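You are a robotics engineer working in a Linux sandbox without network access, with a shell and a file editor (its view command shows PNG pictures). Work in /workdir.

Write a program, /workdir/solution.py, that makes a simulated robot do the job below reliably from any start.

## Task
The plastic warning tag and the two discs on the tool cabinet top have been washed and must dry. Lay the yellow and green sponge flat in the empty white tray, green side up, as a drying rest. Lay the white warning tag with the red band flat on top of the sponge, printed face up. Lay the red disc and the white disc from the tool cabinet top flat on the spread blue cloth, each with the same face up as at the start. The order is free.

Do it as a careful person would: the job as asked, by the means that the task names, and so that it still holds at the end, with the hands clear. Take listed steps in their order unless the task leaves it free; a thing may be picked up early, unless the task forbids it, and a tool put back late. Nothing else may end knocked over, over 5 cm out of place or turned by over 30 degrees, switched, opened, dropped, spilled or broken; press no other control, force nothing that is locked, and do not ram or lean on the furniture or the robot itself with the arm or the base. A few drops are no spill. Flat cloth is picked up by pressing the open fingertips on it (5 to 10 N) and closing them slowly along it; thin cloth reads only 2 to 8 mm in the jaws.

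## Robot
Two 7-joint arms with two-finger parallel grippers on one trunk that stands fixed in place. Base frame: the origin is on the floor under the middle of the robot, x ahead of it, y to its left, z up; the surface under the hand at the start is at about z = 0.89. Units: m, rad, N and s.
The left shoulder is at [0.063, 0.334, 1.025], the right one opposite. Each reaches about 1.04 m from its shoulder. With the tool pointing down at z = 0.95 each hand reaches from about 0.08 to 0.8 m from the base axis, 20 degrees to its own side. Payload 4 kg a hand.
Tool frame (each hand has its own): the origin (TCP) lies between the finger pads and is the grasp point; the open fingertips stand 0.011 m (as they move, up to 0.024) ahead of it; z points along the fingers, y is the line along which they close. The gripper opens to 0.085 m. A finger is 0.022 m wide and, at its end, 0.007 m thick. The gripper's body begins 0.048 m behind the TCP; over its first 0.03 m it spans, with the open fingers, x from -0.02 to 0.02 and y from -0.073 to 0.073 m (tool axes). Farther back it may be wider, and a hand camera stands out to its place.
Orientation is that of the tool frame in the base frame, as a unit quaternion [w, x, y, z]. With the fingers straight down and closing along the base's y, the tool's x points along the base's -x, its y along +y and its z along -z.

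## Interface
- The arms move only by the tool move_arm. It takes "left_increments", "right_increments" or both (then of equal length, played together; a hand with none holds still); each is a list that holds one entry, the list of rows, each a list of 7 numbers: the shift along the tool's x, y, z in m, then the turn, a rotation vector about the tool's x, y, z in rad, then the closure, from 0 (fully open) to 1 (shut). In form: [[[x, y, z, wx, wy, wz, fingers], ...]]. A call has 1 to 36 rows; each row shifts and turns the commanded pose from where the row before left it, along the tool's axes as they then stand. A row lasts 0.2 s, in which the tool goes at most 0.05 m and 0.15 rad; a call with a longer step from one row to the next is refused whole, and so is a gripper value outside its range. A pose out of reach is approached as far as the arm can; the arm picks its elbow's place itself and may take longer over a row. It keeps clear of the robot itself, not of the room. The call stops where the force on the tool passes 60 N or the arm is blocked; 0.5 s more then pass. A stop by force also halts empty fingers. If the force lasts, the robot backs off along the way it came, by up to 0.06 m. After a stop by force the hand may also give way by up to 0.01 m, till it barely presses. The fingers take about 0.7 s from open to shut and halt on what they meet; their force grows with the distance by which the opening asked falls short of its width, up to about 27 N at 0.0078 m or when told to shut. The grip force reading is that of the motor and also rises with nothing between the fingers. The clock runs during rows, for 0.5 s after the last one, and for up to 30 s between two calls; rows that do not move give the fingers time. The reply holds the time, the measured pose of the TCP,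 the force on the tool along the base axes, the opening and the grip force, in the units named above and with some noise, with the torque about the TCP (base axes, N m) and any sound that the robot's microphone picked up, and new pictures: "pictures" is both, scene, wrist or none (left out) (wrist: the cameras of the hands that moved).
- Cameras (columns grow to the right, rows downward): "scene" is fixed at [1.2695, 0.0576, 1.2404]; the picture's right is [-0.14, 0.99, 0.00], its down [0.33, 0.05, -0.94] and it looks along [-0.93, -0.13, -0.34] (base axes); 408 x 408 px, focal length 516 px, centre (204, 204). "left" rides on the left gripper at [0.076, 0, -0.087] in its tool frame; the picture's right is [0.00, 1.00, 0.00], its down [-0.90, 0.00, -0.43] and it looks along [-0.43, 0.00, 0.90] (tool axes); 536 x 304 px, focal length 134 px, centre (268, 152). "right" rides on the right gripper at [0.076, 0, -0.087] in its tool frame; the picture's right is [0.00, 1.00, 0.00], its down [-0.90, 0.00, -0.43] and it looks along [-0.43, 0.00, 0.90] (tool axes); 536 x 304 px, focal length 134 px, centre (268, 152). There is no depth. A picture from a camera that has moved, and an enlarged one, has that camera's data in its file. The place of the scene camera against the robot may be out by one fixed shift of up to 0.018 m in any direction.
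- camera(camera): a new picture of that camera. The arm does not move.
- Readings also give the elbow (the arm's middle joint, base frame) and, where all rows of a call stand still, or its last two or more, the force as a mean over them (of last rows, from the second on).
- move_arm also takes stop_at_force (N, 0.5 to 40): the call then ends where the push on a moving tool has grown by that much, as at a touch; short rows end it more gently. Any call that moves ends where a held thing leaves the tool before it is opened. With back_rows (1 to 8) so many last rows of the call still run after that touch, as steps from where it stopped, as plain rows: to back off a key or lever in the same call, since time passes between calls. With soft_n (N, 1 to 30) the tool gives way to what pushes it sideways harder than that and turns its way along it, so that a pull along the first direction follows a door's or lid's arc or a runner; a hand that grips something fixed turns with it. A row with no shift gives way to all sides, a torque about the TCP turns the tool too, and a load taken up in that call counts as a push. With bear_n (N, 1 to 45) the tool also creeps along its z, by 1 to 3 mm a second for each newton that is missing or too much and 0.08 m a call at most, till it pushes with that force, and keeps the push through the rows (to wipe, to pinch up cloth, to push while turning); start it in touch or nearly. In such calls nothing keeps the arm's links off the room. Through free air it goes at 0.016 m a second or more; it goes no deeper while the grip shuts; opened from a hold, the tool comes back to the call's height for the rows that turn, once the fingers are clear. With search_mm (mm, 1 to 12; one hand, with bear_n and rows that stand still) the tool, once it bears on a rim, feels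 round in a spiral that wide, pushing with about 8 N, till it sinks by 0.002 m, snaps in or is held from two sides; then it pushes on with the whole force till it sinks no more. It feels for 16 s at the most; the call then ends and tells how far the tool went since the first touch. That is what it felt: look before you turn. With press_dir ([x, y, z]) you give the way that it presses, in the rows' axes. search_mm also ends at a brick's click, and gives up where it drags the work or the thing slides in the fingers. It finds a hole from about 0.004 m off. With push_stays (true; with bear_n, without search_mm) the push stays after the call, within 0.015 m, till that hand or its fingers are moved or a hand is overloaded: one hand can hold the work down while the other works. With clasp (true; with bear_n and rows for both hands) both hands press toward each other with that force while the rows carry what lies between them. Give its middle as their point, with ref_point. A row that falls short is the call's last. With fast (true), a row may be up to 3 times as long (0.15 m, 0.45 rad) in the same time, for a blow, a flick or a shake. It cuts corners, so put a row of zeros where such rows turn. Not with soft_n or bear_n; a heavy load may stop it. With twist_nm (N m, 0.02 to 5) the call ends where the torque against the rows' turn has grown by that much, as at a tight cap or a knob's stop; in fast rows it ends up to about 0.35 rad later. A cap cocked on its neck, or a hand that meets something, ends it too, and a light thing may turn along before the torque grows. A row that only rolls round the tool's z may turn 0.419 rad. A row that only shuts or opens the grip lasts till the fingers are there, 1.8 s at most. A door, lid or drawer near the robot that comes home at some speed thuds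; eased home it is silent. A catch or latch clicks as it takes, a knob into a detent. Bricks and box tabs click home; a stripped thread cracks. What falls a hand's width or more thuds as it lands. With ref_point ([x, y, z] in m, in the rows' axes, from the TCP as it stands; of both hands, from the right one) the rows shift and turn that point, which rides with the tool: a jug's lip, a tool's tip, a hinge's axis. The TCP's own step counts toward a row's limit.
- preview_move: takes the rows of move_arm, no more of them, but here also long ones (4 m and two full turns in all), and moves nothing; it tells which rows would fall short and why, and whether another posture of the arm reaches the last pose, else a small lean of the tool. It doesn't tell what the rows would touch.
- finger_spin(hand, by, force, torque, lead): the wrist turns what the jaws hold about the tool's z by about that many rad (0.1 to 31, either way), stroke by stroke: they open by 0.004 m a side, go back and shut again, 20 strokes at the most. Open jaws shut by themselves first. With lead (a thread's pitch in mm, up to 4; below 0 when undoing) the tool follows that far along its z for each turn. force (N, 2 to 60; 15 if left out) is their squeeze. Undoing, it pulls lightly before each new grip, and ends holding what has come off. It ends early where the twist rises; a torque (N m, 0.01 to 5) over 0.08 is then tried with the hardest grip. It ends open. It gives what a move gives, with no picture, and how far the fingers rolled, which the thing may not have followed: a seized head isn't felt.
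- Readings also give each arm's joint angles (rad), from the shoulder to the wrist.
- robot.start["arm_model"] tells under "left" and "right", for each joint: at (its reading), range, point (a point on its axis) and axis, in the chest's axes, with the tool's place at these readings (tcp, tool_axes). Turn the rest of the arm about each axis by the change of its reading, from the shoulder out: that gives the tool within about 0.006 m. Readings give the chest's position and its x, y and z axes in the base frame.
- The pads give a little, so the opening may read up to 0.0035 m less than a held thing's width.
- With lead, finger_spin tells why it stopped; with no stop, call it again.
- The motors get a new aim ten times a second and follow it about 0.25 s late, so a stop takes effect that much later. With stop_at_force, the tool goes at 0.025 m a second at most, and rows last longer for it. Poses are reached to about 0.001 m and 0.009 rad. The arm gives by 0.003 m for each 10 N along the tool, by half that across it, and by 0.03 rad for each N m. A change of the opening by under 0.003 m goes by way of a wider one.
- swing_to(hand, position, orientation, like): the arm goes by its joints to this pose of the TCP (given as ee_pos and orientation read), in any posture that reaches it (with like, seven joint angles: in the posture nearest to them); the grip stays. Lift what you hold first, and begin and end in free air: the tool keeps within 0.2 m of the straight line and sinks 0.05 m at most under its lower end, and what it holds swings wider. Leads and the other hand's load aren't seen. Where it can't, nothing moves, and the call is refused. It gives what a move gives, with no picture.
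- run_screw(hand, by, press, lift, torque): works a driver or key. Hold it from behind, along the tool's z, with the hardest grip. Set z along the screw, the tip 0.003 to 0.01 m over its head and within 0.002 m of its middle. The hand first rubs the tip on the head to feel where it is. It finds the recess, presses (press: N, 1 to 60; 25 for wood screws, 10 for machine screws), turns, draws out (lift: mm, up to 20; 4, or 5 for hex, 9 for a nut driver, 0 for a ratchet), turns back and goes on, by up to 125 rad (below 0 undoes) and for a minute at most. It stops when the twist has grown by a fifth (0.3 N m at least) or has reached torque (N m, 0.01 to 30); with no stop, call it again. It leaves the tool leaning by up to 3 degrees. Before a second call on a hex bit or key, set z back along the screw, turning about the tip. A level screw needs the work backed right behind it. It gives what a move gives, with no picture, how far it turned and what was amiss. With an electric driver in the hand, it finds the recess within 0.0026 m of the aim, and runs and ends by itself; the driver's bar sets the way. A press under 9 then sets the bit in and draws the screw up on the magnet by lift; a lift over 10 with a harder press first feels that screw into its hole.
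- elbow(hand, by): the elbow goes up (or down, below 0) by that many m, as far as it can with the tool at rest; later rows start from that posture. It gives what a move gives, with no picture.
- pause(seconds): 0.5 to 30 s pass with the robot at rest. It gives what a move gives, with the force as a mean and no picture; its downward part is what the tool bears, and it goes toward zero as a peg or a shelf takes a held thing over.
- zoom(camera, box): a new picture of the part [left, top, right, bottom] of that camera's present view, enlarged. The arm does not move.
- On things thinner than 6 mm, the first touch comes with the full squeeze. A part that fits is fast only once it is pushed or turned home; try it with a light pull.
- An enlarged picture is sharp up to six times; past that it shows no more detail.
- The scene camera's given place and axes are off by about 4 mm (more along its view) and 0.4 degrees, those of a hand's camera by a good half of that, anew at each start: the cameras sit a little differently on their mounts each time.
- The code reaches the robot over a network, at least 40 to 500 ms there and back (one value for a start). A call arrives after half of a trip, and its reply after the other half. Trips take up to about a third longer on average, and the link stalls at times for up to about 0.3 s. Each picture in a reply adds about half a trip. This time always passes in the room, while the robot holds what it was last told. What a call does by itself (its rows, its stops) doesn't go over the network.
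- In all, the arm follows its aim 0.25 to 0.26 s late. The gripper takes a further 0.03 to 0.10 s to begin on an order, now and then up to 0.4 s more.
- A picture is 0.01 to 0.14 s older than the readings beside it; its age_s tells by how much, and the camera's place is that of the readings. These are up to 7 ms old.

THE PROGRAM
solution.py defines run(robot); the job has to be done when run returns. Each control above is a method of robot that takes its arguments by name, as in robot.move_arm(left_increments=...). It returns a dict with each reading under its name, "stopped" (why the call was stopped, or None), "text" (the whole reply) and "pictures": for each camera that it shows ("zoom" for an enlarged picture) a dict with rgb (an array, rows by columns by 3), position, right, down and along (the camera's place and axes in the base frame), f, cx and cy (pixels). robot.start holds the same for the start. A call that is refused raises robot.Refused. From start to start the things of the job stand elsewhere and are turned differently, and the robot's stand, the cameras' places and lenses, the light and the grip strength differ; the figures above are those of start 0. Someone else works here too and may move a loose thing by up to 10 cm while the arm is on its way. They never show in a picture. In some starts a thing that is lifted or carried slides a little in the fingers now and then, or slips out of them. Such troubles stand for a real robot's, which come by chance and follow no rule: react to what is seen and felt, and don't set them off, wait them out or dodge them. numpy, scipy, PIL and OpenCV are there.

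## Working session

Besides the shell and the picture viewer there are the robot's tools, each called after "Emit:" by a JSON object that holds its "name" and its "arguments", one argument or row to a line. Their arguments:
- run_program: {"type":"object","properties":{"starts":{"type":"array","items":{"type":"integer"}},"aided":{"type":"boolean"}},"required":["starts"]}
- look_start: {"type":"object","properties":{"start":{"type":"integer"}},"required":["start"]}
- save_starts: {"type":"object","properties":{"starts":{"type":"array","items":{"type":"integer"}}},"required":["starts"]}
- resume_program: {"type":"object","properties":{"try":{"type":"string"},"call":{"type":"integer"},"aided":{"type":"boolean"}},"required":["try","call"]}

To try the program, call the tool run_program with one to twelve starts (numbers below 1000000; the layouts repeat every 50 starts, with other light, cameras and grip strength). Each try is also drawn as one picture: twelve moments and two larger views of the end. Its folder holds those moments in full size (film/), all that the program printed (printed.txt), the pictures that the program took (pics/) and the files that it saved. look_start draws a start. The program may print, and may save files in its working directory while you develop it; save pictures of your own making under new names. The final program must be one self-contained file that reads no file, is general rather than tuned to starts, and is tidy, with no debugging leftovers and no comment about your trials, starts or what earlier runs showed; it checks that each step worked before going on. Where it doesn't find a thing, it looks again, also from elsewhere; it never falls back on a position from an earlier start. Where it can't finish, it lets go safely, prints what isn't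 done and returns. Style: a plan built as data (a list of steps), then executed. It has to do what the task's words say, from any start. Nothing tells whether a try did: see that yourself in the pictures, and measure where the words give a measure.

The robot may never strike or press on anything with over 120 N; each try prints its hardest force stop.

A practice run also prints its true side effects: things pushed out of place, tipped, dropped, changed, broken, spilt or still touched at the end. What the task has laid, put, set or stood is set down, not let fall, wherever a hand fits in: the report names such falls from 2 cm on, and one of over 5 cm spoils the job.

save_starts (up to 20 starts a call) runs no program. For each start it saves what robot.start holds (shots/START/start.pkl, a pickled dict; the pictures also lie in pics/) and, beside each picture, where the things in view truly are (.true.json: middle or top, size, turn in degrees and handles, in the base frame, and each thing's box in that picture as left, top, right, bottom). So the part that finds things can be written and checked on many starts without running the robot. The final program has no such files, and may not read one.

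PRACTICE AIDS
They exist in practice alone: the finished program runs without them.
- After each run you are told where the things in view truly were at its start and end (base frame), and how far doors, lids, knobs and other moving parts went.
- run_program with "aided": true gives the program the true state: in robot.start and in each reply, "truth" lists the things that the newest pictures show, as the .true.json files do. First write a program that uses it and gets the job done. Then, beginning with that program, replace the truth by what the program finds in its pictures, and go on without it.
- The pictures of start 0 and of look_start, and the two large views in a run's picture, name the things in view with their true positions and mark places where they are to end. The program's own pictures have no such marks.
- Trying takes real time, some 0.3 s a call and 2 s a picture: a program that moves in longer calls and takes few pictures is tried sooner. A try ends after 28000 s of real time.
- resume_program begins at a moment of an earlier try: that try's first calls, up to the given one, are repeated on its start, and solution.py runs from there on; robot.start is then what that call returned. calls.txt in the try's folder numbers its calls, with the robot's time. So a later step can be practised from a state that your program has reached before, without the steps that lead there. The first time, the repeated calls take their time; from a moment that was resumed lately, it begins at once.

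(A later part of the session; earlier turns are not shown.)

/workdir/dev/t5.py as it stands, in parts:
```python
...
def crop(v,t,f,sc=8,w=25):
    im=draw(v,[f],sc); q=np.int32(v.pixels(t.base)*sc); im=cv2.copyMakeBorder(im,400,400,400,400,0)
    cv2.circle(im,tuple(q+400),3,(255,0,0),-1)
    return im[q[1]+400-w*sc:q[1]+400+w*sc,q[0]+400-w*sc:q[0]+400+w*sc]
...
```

Emit:
{"name": "run_program", "arguments": {
  "starts": [7018,7019,7022,7023,7024,7025,7026,7028,7029,7033,7035,7032]
}}

```text
start 7018: the program ran to its end; ended at 224 s after 113 calls; force stops 0; side effects: none; picture: runs/047_start7018/film.png
truly, at the start (base frame, m): sponge middle [0.728, 0.213, 0.906]; white stock tray top [0.41, -0.03, 0.893], turned 90.0 degrees; warning tag middle [0.676, 0.106, 0.891], turned 19.0 degrees; red disc middle [0.557, -0.051, 0.892], turned 90.0 degrees; microfibre cloth middle [0.624, -0.218, 0.893]; white disc middle [0.702, -0.041, 0.892], turned 117.0 degrees; spray bottle trigger middle [0.369, 0.269, 1.07], turned to -0.0 degrees (shut 0.0, open 20.0); stock tray middle [0.41, -0.03, 0.905], turned 90.0 degrees; spray bottle middle [0.38, 0.24, 1.002], turned -70.0 degrees
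truly, at the end (base frame, m): sponge middle [0.409, -0.031, 0.91]; white stock tray top [0.41, -0.03, 0.893], turned 90.0 degrees; warning tag middle [0.411, -0.031, 0.927], turned 90.0 degrees; red disc middle [0.661, -0.217, 0.898], turned 78.0 degrees; microfibre cloth middle [0.624, -0.218, 0.893]; white disc middle [0.66, -0.151, 0.898], turned 115.0 degrees; spray bottle middle [0.38, 0.24, 1.002], turned -70.0 degrees; stock tray middle [0.41, -0.03, 0.905], turned 90.0 degrees
truly, parts that move: spray bottle trigger turns from 0 (shut) to 20 (open) degrees: -0 at the start, -0 to -0 on the way, -0 at the end; top tool cabinet drawer slides from 0 (shut) to 415 (open) mm: 0 at the start, 0 to 0 on the way, 0 at the end; emergency stop button slides from 0 (shut) to 8 (open) mm: 0 at the start, 0 to 0 on the way, 0 at the end; main switch turns from 0 (shut) to 90 (open) degrees: 90 at the start, 90 to 90 on the way, 90 at the end
setback: the tag is not where it was
done: the red disc flat on the cloth
done: the white disc flat on the cloth
done: the sponge flat in the tray, green side up
done: the tag flat on the sponge, printed face up

start 7019: the program ran to its end; ended at 207 s after 103 calls; force stops 0; side effects: none; picture: runs/047_start7019/film.png
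truly, at the start (base frame, m): sponge middle [0.56, 0.074, 0.906]; white stock tray top [0.41, -0.08, 0.893], turned 90.0 degrees; warning tag middle [0.696, 0.191, 0.891], turned -21.0 degrees; red disc middle [0.595, -0.021, 0.892], turned -35.0 degrees; microfibre cloth middle [0.624, -0.268, 0.893]; white disc middle [0.721, -0.001, 0.892], turned 102.0 degrees; spray bottle trigger middle [0.369, 0.219, 1.07], turned to -0.0 degrees (shut 0.0, open 20.0); spray bottle middle [0.38, 0.19, 1.002], turned -70.0 degrees; stock tray middle [0.41, -0.08, 0.905], turned 90.0 degrees
truly, at the end (base frame, m): sponge middle [0.41, -0.079, 0.91]; white stock tray top [0.41, -0.08, 0.893], turned 90.0 degrees; warning tag middle [0.41, -0.079, 0.927], turned -90.0 degrees; red disc middle [0.663, -0.264, 0.898], turned -39.0 degrees; microfibre cloth middle [0.624, -0.268, 0.893]; white disc middle [0.663, -0.201, 0.898], turned 99.0 degrees; spray bottle trigger middle [0.369, 0.219, 1.07], turned to -0.0 degrees (shut 0.0, open 20.0); spray bottle middle [0.38, 0.19, 1.002], turned -70.0 degrees; stock tray middle [0.41, -0.08, 0.905], turned 90.0 degrees; top tool cabinet drawer middle [0.653, -0.08, 0.776], slid to 0.0 (shut 0.0, open 0.415)
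truly, parts that move: spray bottle trigger turns from 0 (shut) to 20 (open) degrees: -0 at the start, -0 to -0 on the way, -0 at the end; top tool cabinet drawer slides from 0 (shut) to 415 (open) mm: 0 at the start, 0 to 0 on the way, 0 at the end; second tool cabinet drawer slides from 0 (shut) to 415 (open) mm: 0 at the start, 0 to 0 on the way, 0 at the end
done: the red disc flat on the cloth
done: the white disc flat on the cloth
done: the sponge flat in the tray, green side up
done: the tag flat on the sponge, printed face up

start 7022: the program ran to its end; ended at 260 s after 111 calls; force stops 0; side effects: none; picture: runs/047_start7022/film.png
truly, at the start (base frame, m): sponge middle [0.711, 0.269, 0.906]; white stock tray top [0.41, 0.02, 0.893], turned 90.0 degrees; warning tag middle [0.548, 0.293, 0.891], turned -143.0 degrees; red disc middle [0.564, 0.129, 0.892], turned -103.0 degrees; microfibre cloth middle [0.623, -0.168, 0.893]; white disc middle [0.729, 0.127, 0.892], turned -147.0 degrees; spray bottle trigger middle [0.37, 0.319, 1.07], turned to -0.0 degrees (shut 0.0, open 20.0); spray bottle middle [0.38, 0.29, 1.002], turned -70.0 degrees; stock tray middle [0.41, 0.02, 0.905], turned 90.0 degrees; top tool cabinet drawer middle [0.653, 0.02, 0.776], slid to 0.0 (shut 0.0, open 0.415)
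truly, at the end (base frame, m): sponge middle [0.412, 0.02, 0.91]; white stock tray top [0.41, 0.02, 0.893], turned 90.0 degrees; warning tag middle [0.411, 0.021, 0.927], turned -90.0 degrees; red disc middle [0.655, -0.169, 0.898], turned -106.0 degrees; microfibre cloth middle [0.624, -0.168, 0.893]; white disc middle [0.662, -0.101, 0.898], turned 151.0 degrees; spray bottle trigger middle [0.37, 0.319, 1.07], turned to -0.0 degrees (shut 0.0, open 20.0); spray bottle middle [0.38, 0.29, 1.002], turned -70.0 degrees; stock tray middle [0.41, 0.02, 0.905], turned 90.0 degrees
truly, parts that move: spray bottle trigger turns from 0 (shut) to 20 (open) degrees: -0 at the start, -0 to -0 on the way, -0 at the end; top tool cabinet drawer slides from 0 (shut) to 415 (open) mm: 0 at the start, 0 to 0 on the way, 0 at the end; emergency stop button slides from 0 (shut) to 8 (open) mm: 0 at the start, 0 to 0 on the way, 0 at the end; second tool cabinet drawer slides from 0 (shut) to 415 (open) mm: 0 at the start, 0 to 0 on the way, 0 at the end; main switch turns from 0 (shut) to 90 (open) degrees: 90 at the start, 90 to 90 on the way, 90 at the end; lamp switch turns from 0 (shut) to 90 (open) degrees: 0 at the start, 0 to 0 on the way, 0 at the end
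done: the red disc flat on the cloth
done: the white disc flat on the cloth
done: the sponge flat in the tray, green side up
done: the tag flat on the sponge, printed face up

start 7023: the program ran to its end; ended at 193 s after 105 calls; force stops 0; side effects: none; picture: runs/047_start7023/film.png
truly, at the start (base frame, m): sponge middle [0.565, 0.22, 0.906]; white stock tray top [0.441, -0.099, 0.893], turned 101.0 degrees; warning tag middle [0.74, 0.093, 0.891], turned -57.0 degrees; red disc middle [0.592, -0.03, 0.892], turned -15.0 degrees; microfibre cloth middle [0.674, -0.268, 0.893]; white disc middle [0.64, 0.1, 0.892], turned -23.0 degrees; spray bottle middle [0.43, 0.19, 1.002], turned -70.0 degrees; stock tray middle [0.441, -0.099, 0.905], turned 101.0 degrees; top tool cabinet drawer middle [0.703, -0.08, 0.776], slid to 0.0 (shut 0.0, open 0.415)
truly, at the end (base frame, m): sponge middle [0.442, -0.099, 0.91]; white stock tray top [0.441, -0.099, 0.893], turned 101.0 degrees; warning tag middle [0.444, -0.1, 0.927], turned -79.0 degrees; red disc middle [0.711, -0.234, 0.898], turned -47.0 degrees; microfibre cloth middle [0.673, -0.269, 0.893]; white disc middle [0.77, -0.194, 0.898], turned -45.0 degrees; spray bottle middle [0.43, 0.19, 1.002], turned -70.0 degrees; stock tray middle [0.441, -0.099, 0.905], turned 101.0 degrees
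truly, parts that move: top tool cabinet drawer slides from 0 (shut) to 415 (open) mm: 0 at the start, 0 to 0 on the way, 0 at the end; spray bottle trigger turns from 0 (shut) to 20 (open) degrees: -0 at the start, -0 to -0 on the way, -0 at the end
setback: the right hand stopped in row 22 (right hand): the held thing left the tool; the commanded pose is now the measured one
done: the red disc flat on the cloth
done: the white disc flat on the cloth
done: the sponge flat in the tray, green side up
done: the tag flat on the sponge, printed face up

start 7024: the program ran to its end; ended at 222 s after 115 calls; force stops 0; side effects: none; picture: runs/047_start7024/film.png
truly, at the start (base frame, m): sponge middle [0.554, 0.238, 0.906]; white stock tray top [0.46, -0.03, 0.893], turned 90.0 degrees; warning tag middle [0.702, 0.117, 0.891], turned 141.0 degrees; red disc middle [0.588, -0.026, 0.892], turned -57.0 degrees; microfibre cloth middle [0.674, -0.218, 0.893]; white disc middle [0.747, -0.024, 0.892], turned -48.0 degrees; spray bottle trigger middle [0.419, 0.269, 1.07], turned to -0.0 degrees (shut 0.0, open 20.0); stock tray middle [0.46, -0.03, 0.905], turned 90.0 degrees; spray bottle middle [0.43, 0.24, 1.002], turned -70.0 degrees; top tool cabinet drawer middle [0.703, -0.03, 0.776], slid to 0.0 (shut 0.0, open 0.415)
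truly, at the end (base frame, m): sponge middle [0.458, -0.031, 0.91]; white stock tray top [0.46, -0.03, 0.893], turned 90.0 degrees; warning tag middle [0.466, -0.032, 0.927], turned 91.0 degrees; red disc middle [0.708, -0.216, 0.898], turned -68.0 degrees; microfibre cloth middle [0.672, -0.218, 0.893]; white disc middle [0.707, -0.149, 0.898], turned -49.0 degrees; spray bottle trigger middle [0.419, 0.269, 1.07], turned to -0.0 degrees (shut 0.0, open 20.0); spray bottle middle [0.43, 0.24, 1.002], turned -70.0 degrees; stock tray middle [0.46, -0.03, 0.905], turned 90.0 degrees
truly, parts that move: spray bottle trigger turns from 0 (shut) to 20 (open) degrees: -0 at the start, -0 to -0 on the way, -0 at the end; top tool cabinet drawer slides from 0 (shut) to 415 (open) mm: 0 at the start, 0 to 0 on the way, 0 at the end; emergency stop button slides from 0 (shut) to 8 (open) mm: 0 at the start, 0 to 0 on the way, 0 at the end; main switch turns from 0 (shut) to 90 (open) degrees: 90 at the start, 90 to 90 on the way, 90 at the end
setback: the right hand stopped in row 7 (right hand): the held thing left the tool; the commanded pose is now the measured one
setback: the left hand stopped in row 12 (left hand): the held thing left the tool; the commanded pose is now the measured one
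done: the red disc flat on the cloth
done: the white disc flat on the cloth
done: the sponge flat in the tray, green side up
done: the tag flat on the sponge, printed face up

start 7025: the program ran to its end; ended at 245 s after 106 calls; force stops 0; side effects: none; picture: runs/047_start7025/film.png
truly, at the start (base frame, m): sponge middle [0.531, 0.31, 0.906]; white stock tray top [0.4, 0.047, 0.893], turned -89.0 degrees; warning tag middle [0.669, 0.036, 0.891], turned 78.0 degrees; red disc middle [0.542, 0.118, 0.892], turned -116.0 degrees; microfibre cloth middle [0.623, -0.168, 0.893]; white disc middle [0.697, 0.126, 0.892], turned 125.0 degrees; spray bottle trigger middle [0.37, 0.319, 1.07], turned to -0.0 degrees (shut 0.0, open 20.0); spray bottle middle [0.38, 0.29, 1.002], turned -70.0 degrees; stock tray middle [0.4, 0.047, 0.905], turned -89.0 degrees
truly, at the end (base frame, m): sponge middle [0.402, 0.046, 0.91]; white stock tray top [0.4, 0.047, 0.893], turned -89.0 degrees; warning tag middle [0.402, 0.046, 0.927], turned 91.0 degrees; red disc middle [0.653, -0.141, 0.898], turned -121.0 degrees; microfibre cloth middle [0.623, -0.169, 0.893]; white disc middle [0.589, -0.097, 0.898], turned 152.0 degrees; spray bottle trigger middle [0.37, 0.319, 1.07], turned to -0.0 degrees (shut 0.0, open 20.0); spray bottle middle [0.38, 0.29, 1.002], turned -70.0 degrees; stock tray middle [0.4, 0.047, 0.905], turned -89.0 degrees
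truly, parts that move: spray bottle trigger turns from 0 (shut) to 20 (open) degrees: -0 at the start, -0 to -0 on the way, -0 at the end; emergency stop button slides from 0 (shut) to 8 (open) mm: 0 at the start, 0 to 0 on the way, 0 at the end; top tool cabinet drawer slides from 0 (shut) to 415 (open) mm: 0 at the start, 0 to 0 on the way, 0 at the end; second tool cabinet drawer slides from 0 (shut) to 415 (open) mm: 0 at the start, 0 to 0 on the way, 0 at the end; main switch turns from 0 (shut) to 90 (open) degrees: 90 at the start, 90 to 90 on the way, 90 at the end; lamp switch turns from 0 (shut) to 90 (open) degrees: 0 at the start, 0 to 0 on the way, 0 at the end
setback: the right hand stopped in row 20 (right hand): the held thing left the tool; the commanded pose is now the measured one
done: the red disc flat on the cloth
done: the white disc flat on the cloth
done: the sponge flat in the tray, green side up
done: the tag flat on the sponge, printed face up

start 7026: the program ran to its end; ended at 235 s after 120 calls; force stops 0; side effects: none; picture: runs/047_start7026/film.png
truly, at the start (base frame, m): sponge middle [0.672, 0.193, 0.906]; white stock tray top [0.386, -0.077, 0.893], turned 83.0 degrees; warning tag middle [0.579, 0.057, 0.891], turned 15.0 degrees; red disc middle [0.669, 0.068, 0.892], turned -113.0 degrees; microfibre cloth middle [0.623, -0.268, 0.893]; white disc middle [0.687, -0.035, 0.892], turned -157.0 degrees; stock tray middle [0.386, -0.077, 0.905], turned 83.0 degrees; spray bottle trigger middle [0.37, 0.219, 1.07], turned to -0.0 degrees (shut 0.0, open 20.0); spray bottle middle [0.38, 0.19, 1.002], turned -70.0 degrees
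truly, at the end (base frame, m): sponge middle [0.379, -0.104, 0.91]; white stock tray top [0.386, -0.077, 0.893], turned 83.0 degrees; warning tag middle [0.377, -0.102, 0.927], turned 90.0 degrees; red disc middle [0.624, -0.268, 0.898], turned -116.0 degrees; microfibre cloth middle [0.624, -0.269, 0.893]; white disc middle [0.624, -0.196, 0.898], turned -160.0 degrees; spray bottle trigger middle [0.37, 0.219, 1.07], turned to -0.0 degrees (shut 0.0, open 20.0); spray bottle middle [0.38, 0.19, 1.002], turned -70.0 degrees; stock tray middle [0.386, -0.077, 0.905], turned 83.0 degrees; top tool cabinet drawer middle [0.653, -0.08, 0.776], slid to 0.0 (shut 0.0, open 0.415)
truly, parts that move: spray bottle trigger turns from 0 (shut) to 20 (open) degrees: -0 at the start, -0 to -0 on the way, -0 at the end; top tool cabinet drawer slides from 0 (shut) to 415 (open) mm: 0 at the start, 0 to 0 on the way, 0 at the end; second tool cabinet drawer slides from 0 (shut) to 415 (open) mm: 0 at the start, 0 to 0 on the way, 0 at the end
setback: the left hand stopped in row 14 (left hand): the held thing left the tool; the commanded pose is now the measured one
done: the red disc flat on the cloth
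done: the white disc flat on the cloth
done: the sponge flat in the tray, green side up
done: the tag flat on the sponge, printed face up

start 7028: the program ran to its end; ended at 200 s after 107 calls; force stops 0; side effects: none; picture: runs/047_start7028/film.png
truly, at the start (base frame, m): sponge middle [0.531, 0.143, 0.906]; white stock tray top [0.389, -0.189, 0.893], turned -101.0 degrees; warning tag middle [0.689, 0.171, 0.891], turned 118.0 degrees; red disc middle [0.541, -0.037, 0.892], turned -34.0 degrees; microfibre cloth middle [0.624, -0.268, 0.893]; white disc middle [0.663, -0.024, 0.892], turned 119.0 degrees; spray bottle middle [0.38, 0.19, 1.002], turned -70.0 degrees; stock tray middle [0.389, -0.189, 0.905], turned -101.0 degrees; top tool cabinet drawer middle [0.653, -0.08, 0.776], slid to 0.0 (shut 0.0, open 0.415)
truly, at the end (base frame, m): sponge middle [0.388, -0.187, 0.91]; white stock tray top [0.389, -0.189, 0.893], turned -101.0 degrees; warning tag middle [0.388, -0.187, 0.927], turned 78.0 degrees; red disc middle [0.622, -0.269, 0.898], turned -36.0 degrees; microfibre cloth middle [0.624, -0.268, 0.893]; white disc middle [0.661, -0.195, 0.898], turned 118.0 degrees; spray bottle middle [0.38, 0.19, 1.002], turned -70.0 degrees; stock tray middle [0.389, -0.189, 0.905], turned -101.0 degrees; top tool cabinet drawer middle [0.653, -0.08, 0.776], slid to 0.0 (shut 0.0, open 0.415)
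truly, parts that move: top tool cabinet drawer slides from 0 (shut) to 415 (open) mm: 0 at the start, 0 to 0 on the way, 0 at the end; spray bottle trigger turns from 0 (shut) to 20 (open) degrees: -0 at the start, -0 to -0 on the way, -0 at the end; second tool cabinet drawer slides from 0 (shut) to 415 (open) mm: 0 at the start, 0 to 0 on the way, 0 at the end; third tool cabinet drawer slides from 0 (shut) to 415 (open) mm: 0 at the start, 0 to 0 on the way, 0 at the end; emergency stop button slides from 0 (shut) to 8 (open) mm: 0 at the start, 0 to 0 on the way, 0 at the end
done: the red disc flat on the cloth
done: the white disc flat on the cloth
done: the sponge flat in the tray, green side up
done: the tag flat on the sponge, printed face up

start 7029: the program ran to its end; ended at 339 s after 161 calls; force stops 0; side effects: none; picture: runs/047_start7029/film.png
truly, at the start (base frame, m): sponge middle [0.781, 0.204, 0.906]; white stock tray top [0.46, -0.08, 0.893], turned 90.0 degrees; warning tag middle [0.755, 0.081, 0.891], turned 86.0 degrees; red disc middle [0.606, -0.08, 0.892], turned -116.0 degrees; microfibre cloth middle [0.674, -0.268, 0.893]; white disc middle [0.766, -0.01, 0.892], turned 171.0 degrees; spray bottle trigger middle [0.419, 0.219, 1.07], turned to -0.0 degrees (shut 0.0, open 20.0); spray bottle middle [0.43, 0.19, 1.002], turned -70.0 degrees; stock tray middle [0.46, -0.08, 0.905], turned 90.0 degrees
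truly, at the end (base frame, m): sponge middle [0.46, -0.075, 0.91]; white stock tray top [0.46, -0.076, 0.893], turned 90.0 degrees; warning tag middle [0.463, -0.079, 0.927], turned 90.0 degrees; red disc middle [0.708, -0.269, 0.898], turned -118.0 degrees; microfibre cloth middle [0.674, -0.268, 0.893]; white disc middle [0.712, -0.199, 0.898], turned 173.0 degrees; spray bottle trigger middle [0.419, 0.219, 1.07], turned to -0.0 degrees (shut 0.0, open 20.0); spray bottle middle [0.43, 0.19, 1.002], turned -70.0 degrees; stock tray middle [0.46, -0.076, 0.905], turned 90.0 degrees
truly, parts that move: spray bottle trigger turns from 0 (shut) to 20 (open) degrees: -0 at the start, -0 to -0 on the way, -0 at the end; top tool cabinet drawer slides from 0 (shut) to 415 (open) mm: 0 at the start, 0 to 0 on the way, 0 at the end
setback: the right hand stopped in row 8 (right hand): the held thing left the tool; the commanded pose is now the measured one
setback: the right hand stopped in row 6 (right hand): the held thing left the tool; the commanded pose is now the measured one
setback: the left hand stopped in row 14 (left hand): the held thing left the tool; the commanded pose is now the measured one
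done: the red disc flat on the cloth
done: the white disc flat on the cloth
done: the sponge flat in the tray, green side up
done: the tag flat on the sponge, printed face up

start 7033: the program ran to its end; ended at 316 s after 165 calls; force stops 0; side effects: none; picture: runs/047_start7033/film.png
truly, at the start (base frame, m): sponge middle [0.527, 0.099, 0.906]; white stock tray top [0.401, -0.132, 0.893], turned -93.0 degrees; warning tag middle [0.695, 0.116, 0.891], turned 41.0 degrees; red disc middle [0.567, 0.016, 0.892], turned -162.0 degrees; microfibre cloth middle [0.624, -0.268, 0.893]; white disc middle [0.725, -0.101, 0.892], turned -109.0 degrees; spray bottle middle [0.38, 0.19, 1.002], turned -70.0 degrees; stock tray middle [0.401, -0.132, 0.905], turned -93.0 degrees; top tool cabinet drawer middle [0.653, -0.08, 0.776], slid to 0.0 (shut 0.0, open 0.415)
truly, at the end (base frame, m): sponge middle [0.402, -0.134, 0.91]; white stock tray top [0.401, -0.132, 0.893], turned -93.0 degrees; warning tag middle [0.406, -0.136, 0.927], turned 88.0 degrees; red disc middle [0.659, -0.271, 0.898], turned -161.0 degrees; microfibre cloth middle [0.624, -0.268, 0.893]; white disc middle [0.66, -0.2, 0.898], turned -112.0 degrees; spray bottle trigger middle [0.369, 0.219, 1.07], turned to -0.0 degrees (shut 0.0, open 20.0); spray bottle middle [0.38, 0.19, 1.002], turned -70.0 degrees; stock tray middle [0.401, -0.132, 0.905], turned -93.0 degrees; top tool cabinet drawer middle [0.653, -0.08, 0.776], slid to 0.0 (shut 0.0, open 0.415)
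truly, parts that move: top tool cabinet drawer slides from 0 (shut) to 415 (open) mm: 0 at the start, 0 to 0 on the way, 0 at the end; spray bottle trigger turns from 0 (shut) to 20 (open) degrees: -0 at the start, -0 to -0 on the way, -0 at the end; second tool cabinet drawer slides from 0 (shut) to 415 (open) mm: 0 at the start, 0 to 0 on the way, 0 at the end; emergency stop button slides from 0 (shut) to 8 (open) mm: 0 at the start, 0 to 0 on the way, 0 at the end
setback: the right hand stopped in row 7 (right hand): the held thing left the tool; the commanded pose is now the measured one
setback: the red disc was not lifted
setback: the right hand stopped in row 2 (right hand): the held thing left the tool; the commanded pose is now the measured one
setback: the left hand stopped in row 6 (left hand): the held thing left the tool; the commanded pose is now the measured one
done: the red disc flat on the cloth
done: the white disc flat on the cloth
done: the sponge flat in the tray, green side up
done: the tag flat on the sponge, printed face up

start 7035: the program ran to its end; ended at 183 s after 104 calls; force stops 0; side effects: none; picture: runs/047_start7035/film.png
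truly, at the start (base frame, m): sponge middle [0.546, 0.206, 0.906]; white stock tray top [0.41, -0.03, 0.893], turned 90.0 degrees; warning tag middle [0.703, 0.176, 0.891], turned 168.0 degrees; red disc middle [0.596, -0.025, 0.892], turned -42.0 degrees; microfibre cloth middle [0.623, -0.218, 0.893]; white disc middle [0.703, 0.003, 0.892], turned -15.0 degrees; spray bottle trigger middle [0.37, 0.269, 1.07], turned to -0.0 degrees (shut 0.0, open 20.0); spray bottle middle [0.38, 0.24, 1.002], turned -70.0 degrees; stock tray middle [0.41, -0.03, 0.905], turned 90.0 degrees
truly, at the end (base frame, m): sponge middle [0.41, -0.03, 0.91]; white stock tray top [0.41, -0.03, 0.893], turned 90.0 degrees; warning tag middle [0.41, -0.031, 0.927], turned -90.0 degrees; red disc middle [0.659, -0.219, 0.898], turned -45.0 degrees; microfibre cloth middle [0.624, -0.219, 0.893]; white disc middle [0.663, -0.153, 0.898], turned -17.0 degrees; spray bottle trigger middle [0.37, 0.269, 1.07], turned to -0.0 degrees (shut 0.0, open 20.0); spray bottle middle [0.38, 0.24, 1.002], turned -70.0 degrees; stock tray middle [0.41, -0.03, 0.905], turned 90.0 degrees
truly, parts that move: spray bottle trigger turns from 0 (shut) to 20 (open) degrees: -0 at the start, -0 to -0 on the way, -0 at the end; top tool cabinet drawer slides from 0 (shut) to 415 (open) mm: 0 at the start, 0 to 0 on the way, 0 at the end; second tool cabinet drawer slides from 0 (shut) to 415 (open) mm: 0 at the start, 0 to 0 on the way, 0 at the end; emergency stop button slides from 0 (shut) to 8 (open) mm: 0 at the start, 0 to 0 on the way, 0 at the end; main switch turns from 0 (shut) to 90 (open) degrees: 90 at the start, 90 to 90 on the way, 90 at the end
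done: the red disc flat on the cloth
done: the white disc flat on the cloth
done: the sponge flat in the tray, green side up
done: the tag flat on the sponge, printed face up

start 7032: the program ran to its end; ended at 234 s after 108 calls; force stops 0; side effects: none; picture: runs/047_start7032/film.png
truly, at the start (base frame, m): sponge middle [0.626, -0.187, 0.906]; white stock tray top [0.79, 0.03, 0.893], turned -90.0 degrees; warning tag middle [0.506, -0.214, 0.891], turned -28.0 degrees; red disc middle [0.595, -0.061, 0.892], turned -91.0 degrees; microfibre cloth middle [0.577, 0.218, 0.893]; white disc middle [0.445, 0.016, 0.892], turned -179.0 degrees; spray bottle trigger middle [0.83, -0.269, 1.07], turned to -0.0 degrees (shut 0.0, open 20.0); top tool cabinet drawer middle [0.547, 0.03, 0.776], slid to 0.0 (shut 0.0, open 0.415); spray bottle middle [0.82, -0.24, 1.002], turned 110.0 degrees
truly, at the end (base frame, m): sponge middle [0.779, -0.02, 0.91]; white stock tray top [0.79, 0.03, 0.893], turned -90.0 degrees; warning tag middle [0.776, -0.022, 0.927], turned -87.0 degrees; red disc middle [0.543, 0.217, 0.898], turned -100.0 degrees; microfibre cloth middle [0.577, 0.218, 0.893]; white disc middle [0.533, 0.149, 0.898], turned 178.0 degrees; spray bottle trigger middle [0.83, -0.269, 1.07], turned to -0.0 degrees (shut 0.0, open 20.0); spray bottle middle [0.82, -0.24, 1.002], turned 110.0 degrees; stock tray middle [0.79, 0.03, 0.905], turned -90.0 degrees; top tool cabinet drawer middle [0.547, 0.03, 0.776], slid to 0.0 (shut 0.0, open 0.415)
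truly, parts that move: spray bottle trigger turns from 0 (shut) to 20 (open) degrees: -0 at the start, -0 to -0 on the way, -0 at the end; top tool cabinet drawer slides from 0 (shut) to 415 (open) mm: 0 at the start, 0 to 0 on the way, 0 at the end; second tool cabinet drawer slides from 0 (shut) to 415 (open) mm: 0 at the start, 0 to 0 on the way, 0 at the end; third tool cabinet drawer slides from 0 (shut) to 415 (open) mm: 0 at the start, 0 to 0 on the way, 0 at the end; parts scale tare button slides from 0 (shut) to 2 (open) mm: -0 at the start, -0 to -0 on the way, -0 at the end
done: the red disc flat on the cloth
done: the white disc flat on the cloth
done: the sponge flat in the tray, green side up
done: the tag flat on the sponge, printed face up
```

```bash
cd /workdir; cat > dev/ends.py <<'E'
import sys,glob
from PIL import Image, ImageDraw
runs=[r for s in sys.argv[2:] for r in glob.glob(f'/workdir/runs/{sys.argv[1]}_start{s}')]
W=Image.new('RGB',(1600,230*((len(runs)+1)//2)))
for i,r in enumerate(runs):
    fs=sorted(glob.glob(r+'/film/*.png'))
    for j,f in enumerate((fs[0],fs[-1])):
        im=Image.open(f).convert('RGB').crop((120,170,520,400)); ImageDraw.Draw(im).text((2,2),r.split('start')[-1],fill=(255,255,0))
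        W.paste(im,((i%2)*800+j*400,(i//2)*230))
W.save('/workdir/dev/ends.png')
E
python3 dev/ends.py 047 7023 7024 7025 7026 7029 7033
```

```text
(no output)
```

View /workdir/dev/ends.png

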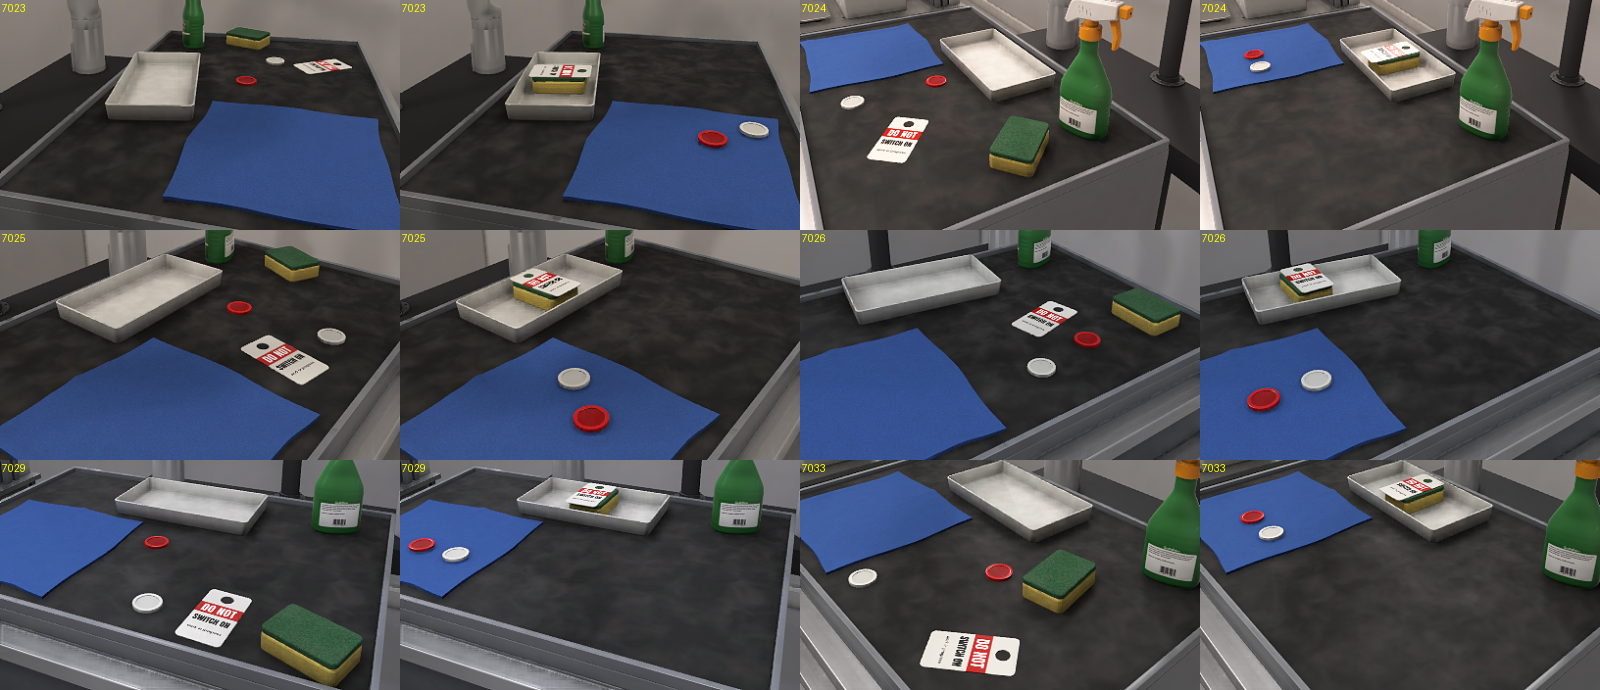

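```bash
cd /workdir; cmp solution.py dev/solution_047.py && echo same
```

```text
same
```

Emit:
{"name": "run_program", "arguments": {
  "starts": [40,41,42,43,44,45,46,47,48,49]
}}

```text
start 40: the program ran to its end; ended at 197 s after 110 calls; force stops 0; side effects: none; picture: runs/048_start40/film.png
truly, at the start (base frame, m): sponge middle [0.714, 0.228, 0.906]; white stock tray top [0.41, -0.03, 0.893], turned 90.0 degrees; warning tag middle [0.553, 0.236, 0.891], turned 164.0 degrees; red disc middle [0.551, 0.13, 0.892], turned -167.0 degrees; microfibre cloth middle [0.623, -0.218, 0.893]; white disc middle [0.581, -0.046, 0.892], turned -3.0 degrees; spray bottle trigger middle [0.37, 0.269, 1.07], turned to -0.0 degrees (shut 0.0, open 20.0); spray bottle middle [0.38, 0.24, 1.002], turned -70.0 degrees; stock tray middle [0.41, -0.03, 0.905], turned 90.0 degrees; top tool cabinet drawer middle [0.653, -0.03, 0.776], slid to 0.0 (shut 0.0, open 0.415)
truly, at the end (base frame, m): sponge middle [0.41, -0.03, 0.91]; white stock tray top [0.411, -0.029, 0.893], turned 90.0 degrees; warning tag middle [0.407, -0.03, 0.927], turned 89.0 degrees; red disc middle [0.659, -0.22, 0.898], turned -174.0 degrees; microfibre cloth middle [0.624, -0.218, 0.893]; white disc middle [0.657, -0.151, 0.898], turned -5.0 degrees; spray bottle trigger middle [0.37, 0.269, 1.07], turned to -0.0 degrees (shut 0.0, open 20.0); spray bottle middle [0.38, 0.24, 1.002], turned -70.0 degrees; stock tray middle [0.411, -0.029, 0.905], turned 90.0 degrees
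truly, parts that move: spray bottle trigger turns from 0 (shut) to 20 (open) degrees: -0 at the start, -0 to -0 on the way, -0 at the end; top tool cabinet drawer slides from 0 (shut) to 415 (open) mm: 0 at the start, 0 to 0 on the way, 0 at the end; second tool cabinet drawer slides from 0 (shut) to 415 (open) mm: 0 at the start, 0 to 0 on the way, 0 at the end; emergency stop button slides from 0 (shut) to 8 (open) mm: 0 at the start, 0 to 0 on the way, 0 at the end; main switch turns from 0 (shut) to 90 (open) degrees: 90 at the start, 90 to 90 on the way, 90 at the end
done: the red disc flat on the cloth
done: the white disc flat on the cloth
done: the sponge flat in the tray, green side up
done: the tag flat on the sponge, printed face up

start 41: the program ran to its end; ended at 211 s after 104 calls; force stops 0; side effects: none; picture: runs/048_start41/film.png
truly, at the start (base frame, m): sponge middle [0.594, 0.171, 0.906]; white stock tray top [0.41, -0.08, 0.893], turned 90.0 degrees; warning tag middle [0.56, 0.039, 0.891], turned 14.0 degrees; red disc middle [0.541, -0.055, 0.892], turned -146.0 degrees; microfibre cloth middle [0.623, -0.268, 0.893]; white disc middle [0.663, 0.003, 0.892], turned -121.0 degrees; spray bottle trigger middle [0.37, 0.219, 1.07], turned to -0.0 degrees (shut 0.0, open 20.0); spray bottle middle [0.38, 0.19, 1.002], turned -70.0 degrees; stock tray middle [0.41, -0.08, 0.905], turned 90.0 degrees
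truly, at the end (base frame, m): sponge middle [0.413, -0.081, 0.91]; white stock tray top [0.41, -0.08, 0.893], turned 90.0 degrees; warning tag middle [0.414, -0.086, 0.927], turned 90.0 degrees; red disc middle [0.655, -0.267, 0.898], turned -147.0 degrees; microfibre cloth middle [0.623, -0.268, 0.893]; white disc middle [0.66, -0.202, 0.898], turned -124.0 degrees; spray bottle trigger middle [0.37, 0.219, 1.07], turned to -0.0 degrees (shut 0.0, open 20.0); spray bottle middle [0.38, 0.19, 1.002], turned -70.0 degrees; stock tray middle [0.41, -0.08, 0.905], turned 90.0 degrees; top tool cabinet drawer middle [0.653, -0.08, 0.776], slid to 0.0 (shut 0.0, open 0.415)
truly, parts that move: spray bottle trigger turns from 0 (shut) to 20 (open) degrees: -0 at the start, -0 to -0 on the way, -0 at the end; top tool cabinet drawer slides from 0 (shut) to 415 (open) mm: 0 at the start, 0 to 0 on the way, 0 at the end; main switch turns from 0 (shut) to 90 (open) degrees: 90 at the start, 90 to 90 on the way, 90 at the end
done: the red disc flat on the cloth
done: the white disc flat on the cloth
done: the sponge flat in the tray, green side up
done: the tag flat on the sponge, printed face up

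start 42: the program ran to its end; ended at 235 s after 108 calls; force stops 0; side effects: none; picture: runs/048_start42/film.png
truly, at the start (base frame, m): sponge middle [0.533, 0.207, 0.906]; white stock tray top [0.39, -0.088, 0.893], turned 82.0 degrees; warning tag middle [0.678, 0.159, 0.891], turned -124.0 degrees; red disc middle [0.631, 0.028, 0.892], turned 118.0 degrees; microfibre cloth middle [0.624, -0.268, 0.893]; white disc middle [0.761, 0.051, 0.892], turned -5.0 degrees; spray bottle trigger middle [0.369, 0.219, 1.07], turned to -0.0 degrees (shut 0.0, open 20.0); spray bottle middle [0.38, 0.19, 1.002], turned -70.0 degrees; stock tray middle [0.39, -0.088, 0.905], turned 82.0 degrees
truly, at the end (base frame, m): sponge middle [0.39, -0.085, 0.91]; white stock tray top [0.39, -0.088, 0.893], turned 82.0 degrees; warning tag middle [0.39, -0.086, 0.927], turned -98.0 degrees; red disc middle [0.619, -0.275, 0.898], turned 116.0 degrees; microfibre cloth middle [0.624, -0.268, 0.893]; white disc middle [0.624, -0.197, 0.898], turned -38.0 degrees; spray bottle middle [0.38, 0.19, 1.002], turned -70.0 degrees; stock tray middle [0.39, -0.088, 0.905], turned 82.0 degrees; top tool cabinet drawer middle [0.653, -0.08, 0.776], slid to 0.0 (shut 0.0, open 0.415)
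truly, parts that move: spray bottle trigger turns from 0 (shut) to 20 (open) degrees: -0 at the start, -0 to -0 on the way, -0 at the end; top tool cabinet drawer slides from 0 (shut) to 415 (open) mm: 0 at the start, 0 to 0 on the way, 0 at the end; emergency stop button slides from 0 (shut) to 8 (open) mm: 0 at the start, 0 to 0 on the way, 0 at the end
done: the red disc flat on the cloth
done: the white disc flat on the cloth
done: the sponge flat in the tray, green side up
done: the tag flat on the sponge, printed face up

start 43: the program ran to its end; ended at 210 s after 107 calls; force stops 0; side effects: none; picture: runs/048_start43/film.png
truly, at the start (base frame, m): sponge middle [0.603, 0.26, 0.906]; white stock tray top [0.41, -0.03, 0.893], turned 90.0 degrees; warning tag middle [0.713, 0.115, 0.891], turned 80.0 degrees; red disc middle [0.607, 0.067, 0.892], turned -154.0 degrees; microfibre cloth middle [0.624, -0.218, 0.893]; white disc middle [0.752, -0.026, 0.892], turned 53.0 degrees; spray bottle trigger middle [0.369, 0.269, 1.07], turned to -0.0 degrees (shut 0.0, open 20.0); spray bottle middle [0.38, 0.24, 1.002], turned -70.0 degrees; stock tray middle [0.41, -0.03, 0.905], turned 90.0 degrees
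truly, at the end (base frame, m): sponge middle [0.413, -0.031, 0.91]; white stock tray top [0.41, -0.03, 0.893], turned 90.0 degrees; warning tag middle [0.414, -0.033, 0.927], turned 89.0 degrees; red disc middle [0.654, -0.219, 0.898], turned -156.0 degrees; microfibre cloth middle [0.624, -0.218, 0.893]; white disc middle [0.663, -0.149, 0.898], turned 80.0 degrees; spray bottle trigger middle [0.369, 0.269, 1.07], turned to -0.0 degrees (shut 0.0, open 20.0); spray bottle middle [0.38, 0.24, 1.002], turned -70.0 degrees; stock tray middle [0.41, -0.03, 0.905], turned 90.0 degrees
truly, parts that move: spray bottle trigger turns from 0 (shut) to 20 (open) degrees: -0 at the start, -0 to -0 on the way, -0 at the end; top tool cabinet drawer slides from 0 (shut) to 415 (open) mm: 0 at the start, 0 to 0 on the way, 0 at the end; main switch turns from 0 (shut) to 90 (open) degrees: 90 at the start, 90 to 90 on the way, 90 at the end
done: the red disc flat on the cloth
done: the white disc flat on the cloth
done: the sponge flat in the tray, green side up
done: the tag flat on the sponge, printed face up

start 44: the program ran to its end; ended at 211 s after 103 calls; force stops 0; side effects: none; picture: runs/048_start44/film.png
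truly, at the start (base frame, m): sponge middle [0.591, -0.017, 0.906]; white stock tray top [0.396, 0.005, 0.893], turned 97.0 degrees; warning tag middle [0.649, 0.224, 0.891], turned -102.0 degrees; red disc middle [0.683, 0.058, 0.892], turned -113.0 degrees; microfibre cloth middle [0.623, -0.218, 0.893]; white disc middle [0.701, -0.009, 0.892], turned 167.0 degrees; spray bottle trigger middle [0.37, 0.269, 1.07], turned to -0.0 degrees (shut 0.0, open 20.0); spray bottle middle [0.38, 0.24, 1.002], turned -70.0 degrees; stock tray middle [0.396, 0.005, 0.905], turned 97.0 degrees; top tool cabinet drawer middle [0.653, -0.03, 0.776], slid to 0.0 (shut 0.0, open 0.415)
truly, at the end (base frame, m): sponge middle [0.396, 0.002, 0.91]; white stock tray top [0.396, 0.005, 0.893], turned 97.0 degrees; warning tag middle [0.394, 0.003, 0.927], turned -83.0 degrees; red disc middle [0.695, -0.217, 0.898], turned -115.0 degrees; microfibre cloth middle [0.624, -0.218, 0.893]; white disc middle [0.621, -0.285, 0.898], turned 165.0 degrees; spray bottle middle [0.38, 0.24, 1.002], turned -70.0 degrees; stock tray middle [0.396, 0.005, 0.905], turned 97.0 degrees
truly, parts that move: spray bottle trigger turns from 0 (shut) to 20 (open) degrees: -0 at the start, -0 to -0 on the way, -0 at the end; top tool cabinet drawer slides from 0 (shut) to 415 (open) mm: 0 at the start, 0 to 0 on the way, 0 at the end; second tool cabinet drawer slides from 0 (shut) to 415 (open) mm: 0 at the start, 0 to 0 on the way, 0 at the end; third tool cabinet drawer slides from 0 (shut) to 415 (open) mm: 0 at the start, 0 to 0 on the way, 0 at the end; parts scale tare button slides from 0 (shut) to 2 (open) mm: -0 at the start, -0 to -0 on the way, -0 at the end; emergency stop button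 slides from 0 (shut) to 8 (open) mm: 0 at the start, 0 to 0 on the way, 0 at the end; main switch turns from 0 (shut) to 90 (open) degrees: 90 at the start, 90 to 90 on the way, 90 at the end
done: the red disc flat on the cloth
done: the white disc flat on the cloth
done: the sponge flat in the tray, green side up
done: the tag flat on the sponge, printed face up

start 45: the program ran to its end; ended at 224 s after 107 calls; force stops 0; side effects: none; picture: runs/048_start45/film.png
truly, at the start (base frame, m): sponge middle [0.547, 0.191, 0.906]; white stock tray top [0.44, -0.011, 0.893], turned 89.0 degrees; warning tag middle [0.709, 0.076, 0.891], turned -178.0 degrees; red disc middle [0.651, 0.133, 0.892], turned -8.0 degrees; microfibre cloth middle [0.674, -0.218, 0.893]; white disc middle [0.788, -0.036, 0.892], turned 151.0 degrees; spray bottle trigger middle [0.419, 0.269, 1.07], turned to -0.0 degrees (shut 0.0, open 20.0); stock tray middle [0.44, -0.011, 0.905], turned 89.0 degrees; spray bottle middle [0.43, 0.24, 1.002], turned -70.0 degrees; top tool cabinet drawer middle [0.703, -0.03, 0.776], slid to 0.0 (shut 0.0, open 0.415)
truly, at the end (base frame, m): sponge middle [0.443, -0.013, 0.91]; white stock tray top [0.44, -0.011, 0.893], turned 89.0 degrees; warning tag middle [0.438, -0.012, 0.927], turned -92.0 degrees; red disc middle [0.679, -0.216, 0.898], turned -11.0 degrees; microfibre cloth middle [0.674, -0.218, 0.893]; white disc middle [0.744, -0.22, 0.898], turned 149.0 degrees; spray bottle trigger middle [0.419, 0.269, 1.07], turned to -0.0 degrees (shut 0.0, open 20.0); spray bottle middle [0.43, 0.24, 1.002], turned -70.0 degrees; stock tray middle [0.44, -0.011, 0.905], turned 89.0 degrees
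truly, parts that move: spray bottle trigger turns from 0 (shut) to 20 (open) degrees: -0 at the start, -0 to -0 on the way, -0 at the end; top tool cabinet drawer slides from 0 (shut) to 415 (open) mm: 0 at the start, 0 to 0 on the way, 0 at the end; second tool cabinet drawer slides from 0 (shut) to 415 (open) mm: 0 at the start, 0 to 0 on the way, 0 at the end; third tool cabinet drawer slides from 0 (shut) to 415 (open) mm: 0 at the start, 0 to 0 on the way, 0 at the end; emergency stop button slides from 0 (shut) to 8 (open) mm: 0 at the start, 0 to 0 on the way, 0 at the end; parts scale tare button slides from 0 (shut) to 2 (open) mm: -0 at the start, -0 to -0 on the way, -0 at the end; main switch turns from 0 (shut) to 90 (open) degrees: 90 at the start, 90 to 90 on the way, 90 at the end
done: the red disc flat on the cloth
done: the white disc flat on the cloth
done: the sponge flat in the tray, green side up
done: the tag flat on the sponge, printed face up

start 46: the program ran to its end; ended at 227 s after 106 calls; force stops 0; side effects: none; picture: runs/048_start46/film.png
truly, at the start (base frame, m): sponge middle [0.505, 0.301, 0.906]; white stock tray top [0.41, 0.02, 0.893], turned 90.0 degrees; warning tag middle [0.7, 0.173, 0.891], turned 98.0 degrees; red disc middle [0.575, 0.066, 0.892], turned 106.0 degrees; microfibre cloth middle [0.623, -0.168, 0.893]; white disc middle [0.734, 0.017, 0.892], turned 56.0 degrees; spray bottle trigger middle [0.37, 0.319, 1.07], turned to -0.0 degrees (shut 0.0, open 20.0); spray bottle middle [0.38, 0.29, 1.002], turned -70.0 degrees; stock tray middle [0.41, 0.02, 0.905], turned 90.0 degrees
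truly, at the end (base frame, m): sponge middle [0.413, 0.02, 0.91]; white stock tray top [0.41, 0.02, 0.893], turned 90.0 degrees; warning tag middle [0.414, 0.019, 0.927], turned 90.0 degrees; red disc middle [0.659, -0.17, 0.898], turned 104.0 degrees; microfibre cloth middle [0.624, -0.168, 0.893]; white disc middle [0.664, -0.099, 0.898], turned 53.0 degrees; spray bottle middle [0.38, 0.29, 1.002], turned -70.0 degrees; stock tray middle [0.41, 0.02, 0.905], turned 90.0 degrees
truly, parts that move: spray bottle trigger turns from 0 (shut) to 20 (open) degrees: -0 at the start, -0 to -0 on the way, -0 at the end; emergency stop button slides from 0 (shut) to 8 (open) mm: 0 at the start, 0 to 0 on the way, 0 at the end; top tool cabinet drawer slides from 0 (shut) to 415 (open) mm: 0 at the start, 0 to 0 on the way, 0 at the end; main switch turns from 0 (shut) to 90 (open) degrees: 90 at the start, 90 to 90 on the way, 90 at the end; lamp switch turns from 0 (shut) to 90 (open) degrees: 0 at the start, 0 to 0 on the way, 0 at the end
done: the red disc flat on the cloth
done: the white disc flat on the cloth
done: the sponge flat in the tray, green side up
done: the tag flat on the sponge, printed face up

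start 47: the program ran to its end; ended at 239 s after 131 calls; force stops 0; side effects: none; picture: runs/048_start47/film.png
truly, at the start (base frame, m): sponge middle [0.552, 0.038, 0.906]; white stock tray top [0.41, -0.08, 0.893], turned 90.0 degrees; warning tag middle [0.742, -0.011, 0.891], turned 1.0 degrees; red disc middle [0.524, -0.058, 0.892], turned 56.0 degrees; microfibre cloth middle [0.624, -0.268, 0.893]; white disc middle [0.657, -0.083, 0.892], turned -53.0 degrees; spray bottle trigger middle [0.369, 0.219, 1.07], turned to -0.0 degrees (shut 0.0, open 20.0); spray bottle middle [0.38, 0.19, 1.002], turned -70.0 degrees; stock tray middle [0.41, -0.08, 0.905], turned 90.0 degrees
truly, at the end (base frame, m): sponge middle [0.41, -0.081, 0.91]; white stock tray top [0.41, -0.08, 0.893], turned 90.0 degrees; warning tag middle [0.408, -0.081, 0.927], turned -89.0 degrees; red disc middle [0.658, -0.269, 0.898], turned 54.0 degrees; microfibre cloth middle [0.624, -0.268, 0.893]; white disc middle [0.661, -0.197, 0.898], turned -55.0 degrees; spray bottle trigger middle [0.369, 0.219, 1.07], turned to -0.0 degrees (shut 0.0, open 20.0); spray bottle middle [0.38, 0.19, 1.002], turned -70.0 degrees; stock tray middle [0.41, -0.08, 0.905], turned 90.0 degrees; top tool cabinet drawer middle [0.653, -0.08, 0.776], slid to 0.0 (shut 0.0, open 0.415)
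truly, parts that move: spray bottle trigger turns from 0 (shut) to 20 (open) degrees: -0 at the start, -0 to -0 on the way, -0 at the end; top tool cabinet drawer slides from 0 (shut) to 415 (open) mm: 0 at the start, 0 to 0 on the way, 0 at the end; parts scale tare button slides from 0 (shut) to 2 (open) mm: -0 at the start, -0 to -0 on the way, -0 at the end
setback: the right hand stopped in row 2 (right hand): the held thing left the tool; the commanded pose is now the measured one
done: the red disc flat on the cloth
done: the white disc flat on the cloth
done: the sponge flat in the tray, green side up
done: the tag flat on the sponge, printed face up

start 48: the program ran to its end; ended at 213 s after 107 calls; force stops 0; side effects: none; picture: runs/048_start48/film.png
truly, at the start (base frame, m): sponge middle [0.501, 0.218, 0.906]; white stock tray top [0.398, -0.181, 0.893], turned -92.0 degrees; warning tag middle [0.707, 0.219, 0.891], turned 166.0 degrees; red disc middle [0.558, 0.08, 0.892], turned 80.0 degrees; microfibre cloth middle [0.623, -0.218, 0.893]; white disc middle [0.636, 0.17, 0.892], turned 151.0 degrees; spray bottle trigger middle [0.37, 0.269, 1.07], turned to -0.0 degrees (shut 0.0, open 20.0); stock tray middle [0.398, -0.181, 0.905], turned -92.0 degrees; spray bottle middle [0.38, 0.24, 1.002], turned -70.0 degrees; top tool cabinet drawer middle [0.653, -0.03, 0.776], slid to 0.0 (shut 0.0, open 0.415)
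truly, at the end (base frame, m): sponge middle [0.398, -0.184, 0.91]; white stock tray top [0.398, -0.181, 0.893], turned -92.0 degrees; warning tag middle [0.401, -0.182, 0.927], turned 88.0 degrees; red disc middle [0.659, -0.22, 0.898], turned 77.0 degrees; microfibre cloth middle [0.623, -0.219, 0.893]; white disc middle [0.665, -0.149, 0.898], turned 149.0 degrees; spray bottle trigger middle [0.37, 0.269, 1.07], turned to -0.0 degrees (shut 0.0, open 20.0); spray bottle middle [0.38, 0.24, 1.002], turned -70.0 degrees; stock tray middle [0.398, -0.181, 0.905], turned -92.0 degrees
truly, parts that move: spray bottle trigger turns from 0 (shut) to 20 (open) degrees: -0 at the start, -0 to -0 on the way, -0 at the end; top tool cabinet drawer slides from 0 (shut) to 415 (open) mm: 0 at the start, 0 to 0 on the way, 0 at the end; second tool cabinet drawer slides from 0 (shut) to 415 (open) mm: 0 at the start, 0 to 0 on the way, 0 at the end; third tool cabinet drawer slides from 0 (shut) to 415 (open) mm: 0 at the start, 0 to 0 on the way, 0 at the end; emergency stop button slides from 0 (shut) to 8 (open) mm: 0 at the start, 0 to 0 on the way, 0 at the end; count zero button slides from 0 (shut) to 4 (open) mm: -0 at the start, -0 to -0 on the way, -0 at the end; main switch turns from 0 (shut) to 90 (open) degrees: 90 at the start, 90 to 90 on the way, 90 at the end
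done: the red disc flat on the cloth
done: the white disc flat on the cloth
done: the sponge flat in the tray, green side up
done: the tag flat on the sponge, printed face up

start 49: the program ran to its end; ended at 202 s after 109 calls; force stops 0; side effects: none; picture: runs/048_start49/film.png
truly, at the start (base frame, m): sponge middle [0.607, 0.285, 0.907]; white stock tray top [0.41, -0.03, 0.893], turned 90.0 degrees; warning tag middle [0.703, 0.15, 0.891], turned 26.0 degrees; red disc middle [0.557, 0.134, 0.892], turned 171.0 degrees; microfibre cloth middle [0.624, -0.218, 0.893]; white disc middle [0.603, 0.014, 0.892], turned -152.0 degrees; stock tray middle [0.41, -0.03, 0.905], turned 90.0 degrees; spray bottle trigger middle [0.369, 0.269, 1.07], turned to -0.0 degrees (shut 0.0, open 20.0); spray bottle middle [0.38, 0.24, 1.002], turned -70.0 degrees
truly, at the end (base frame, m): sponge middle [0.413, -0.03, 0.91]; white stock tray top [0.41, -0.03, 0.893], turned 90.0 degrees; warning tag middle [0.414, -0.03, 0.927], turned 87.0 degrees; red disc middle [0.662, -0.216, 0.898], turned 171.0 degrees; microfibre cloth middle [0.624, -0.218, 0.893]; white disc middle [0.657, -0.144, 0.898], turned -151.0 degrees; spray bottle trigger middle [0.369, 0.269, 1.07], turned to -0.0 degrees (shut 0.0, open 20.0); spray bottle middle [0.38, 0.24, 1.002], turned -70.0 degrees; stock tray middle [0.41, -0.03, 0.905], turned 90.0 degrees
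truly, parts that move: spray bottle trigger turns from 0 (shut) to 20 (open) degrees: -0 at the start, -0 to -0 on the way, -0 at the end; top tool cabinet drawer slides from 0 (shut) to 415 (open) mm: 0 at the start, 0 to 0 on the way, 0 at the end; second tool cabinet drawer slides from 0 (shut) to 415 (open) mm: 0 at the start, 0 to 0 on the way, 0 at the end; third tool cabinet drawer slides from 0 (shut) to 415 (open) mm: 0 at the start, 0 to 0 on the way, 0 at the end; main switch turns from 0 (shut) to 90 (open) degrees: 90 at the start, 90 to 90 on the way, 90 at the end
done: the red disc flat on the cloth
done: the white disc flat on the cloth
done: the sponge flat in the tray, green side up
done: the tag flat on the sponge, printed face up
```

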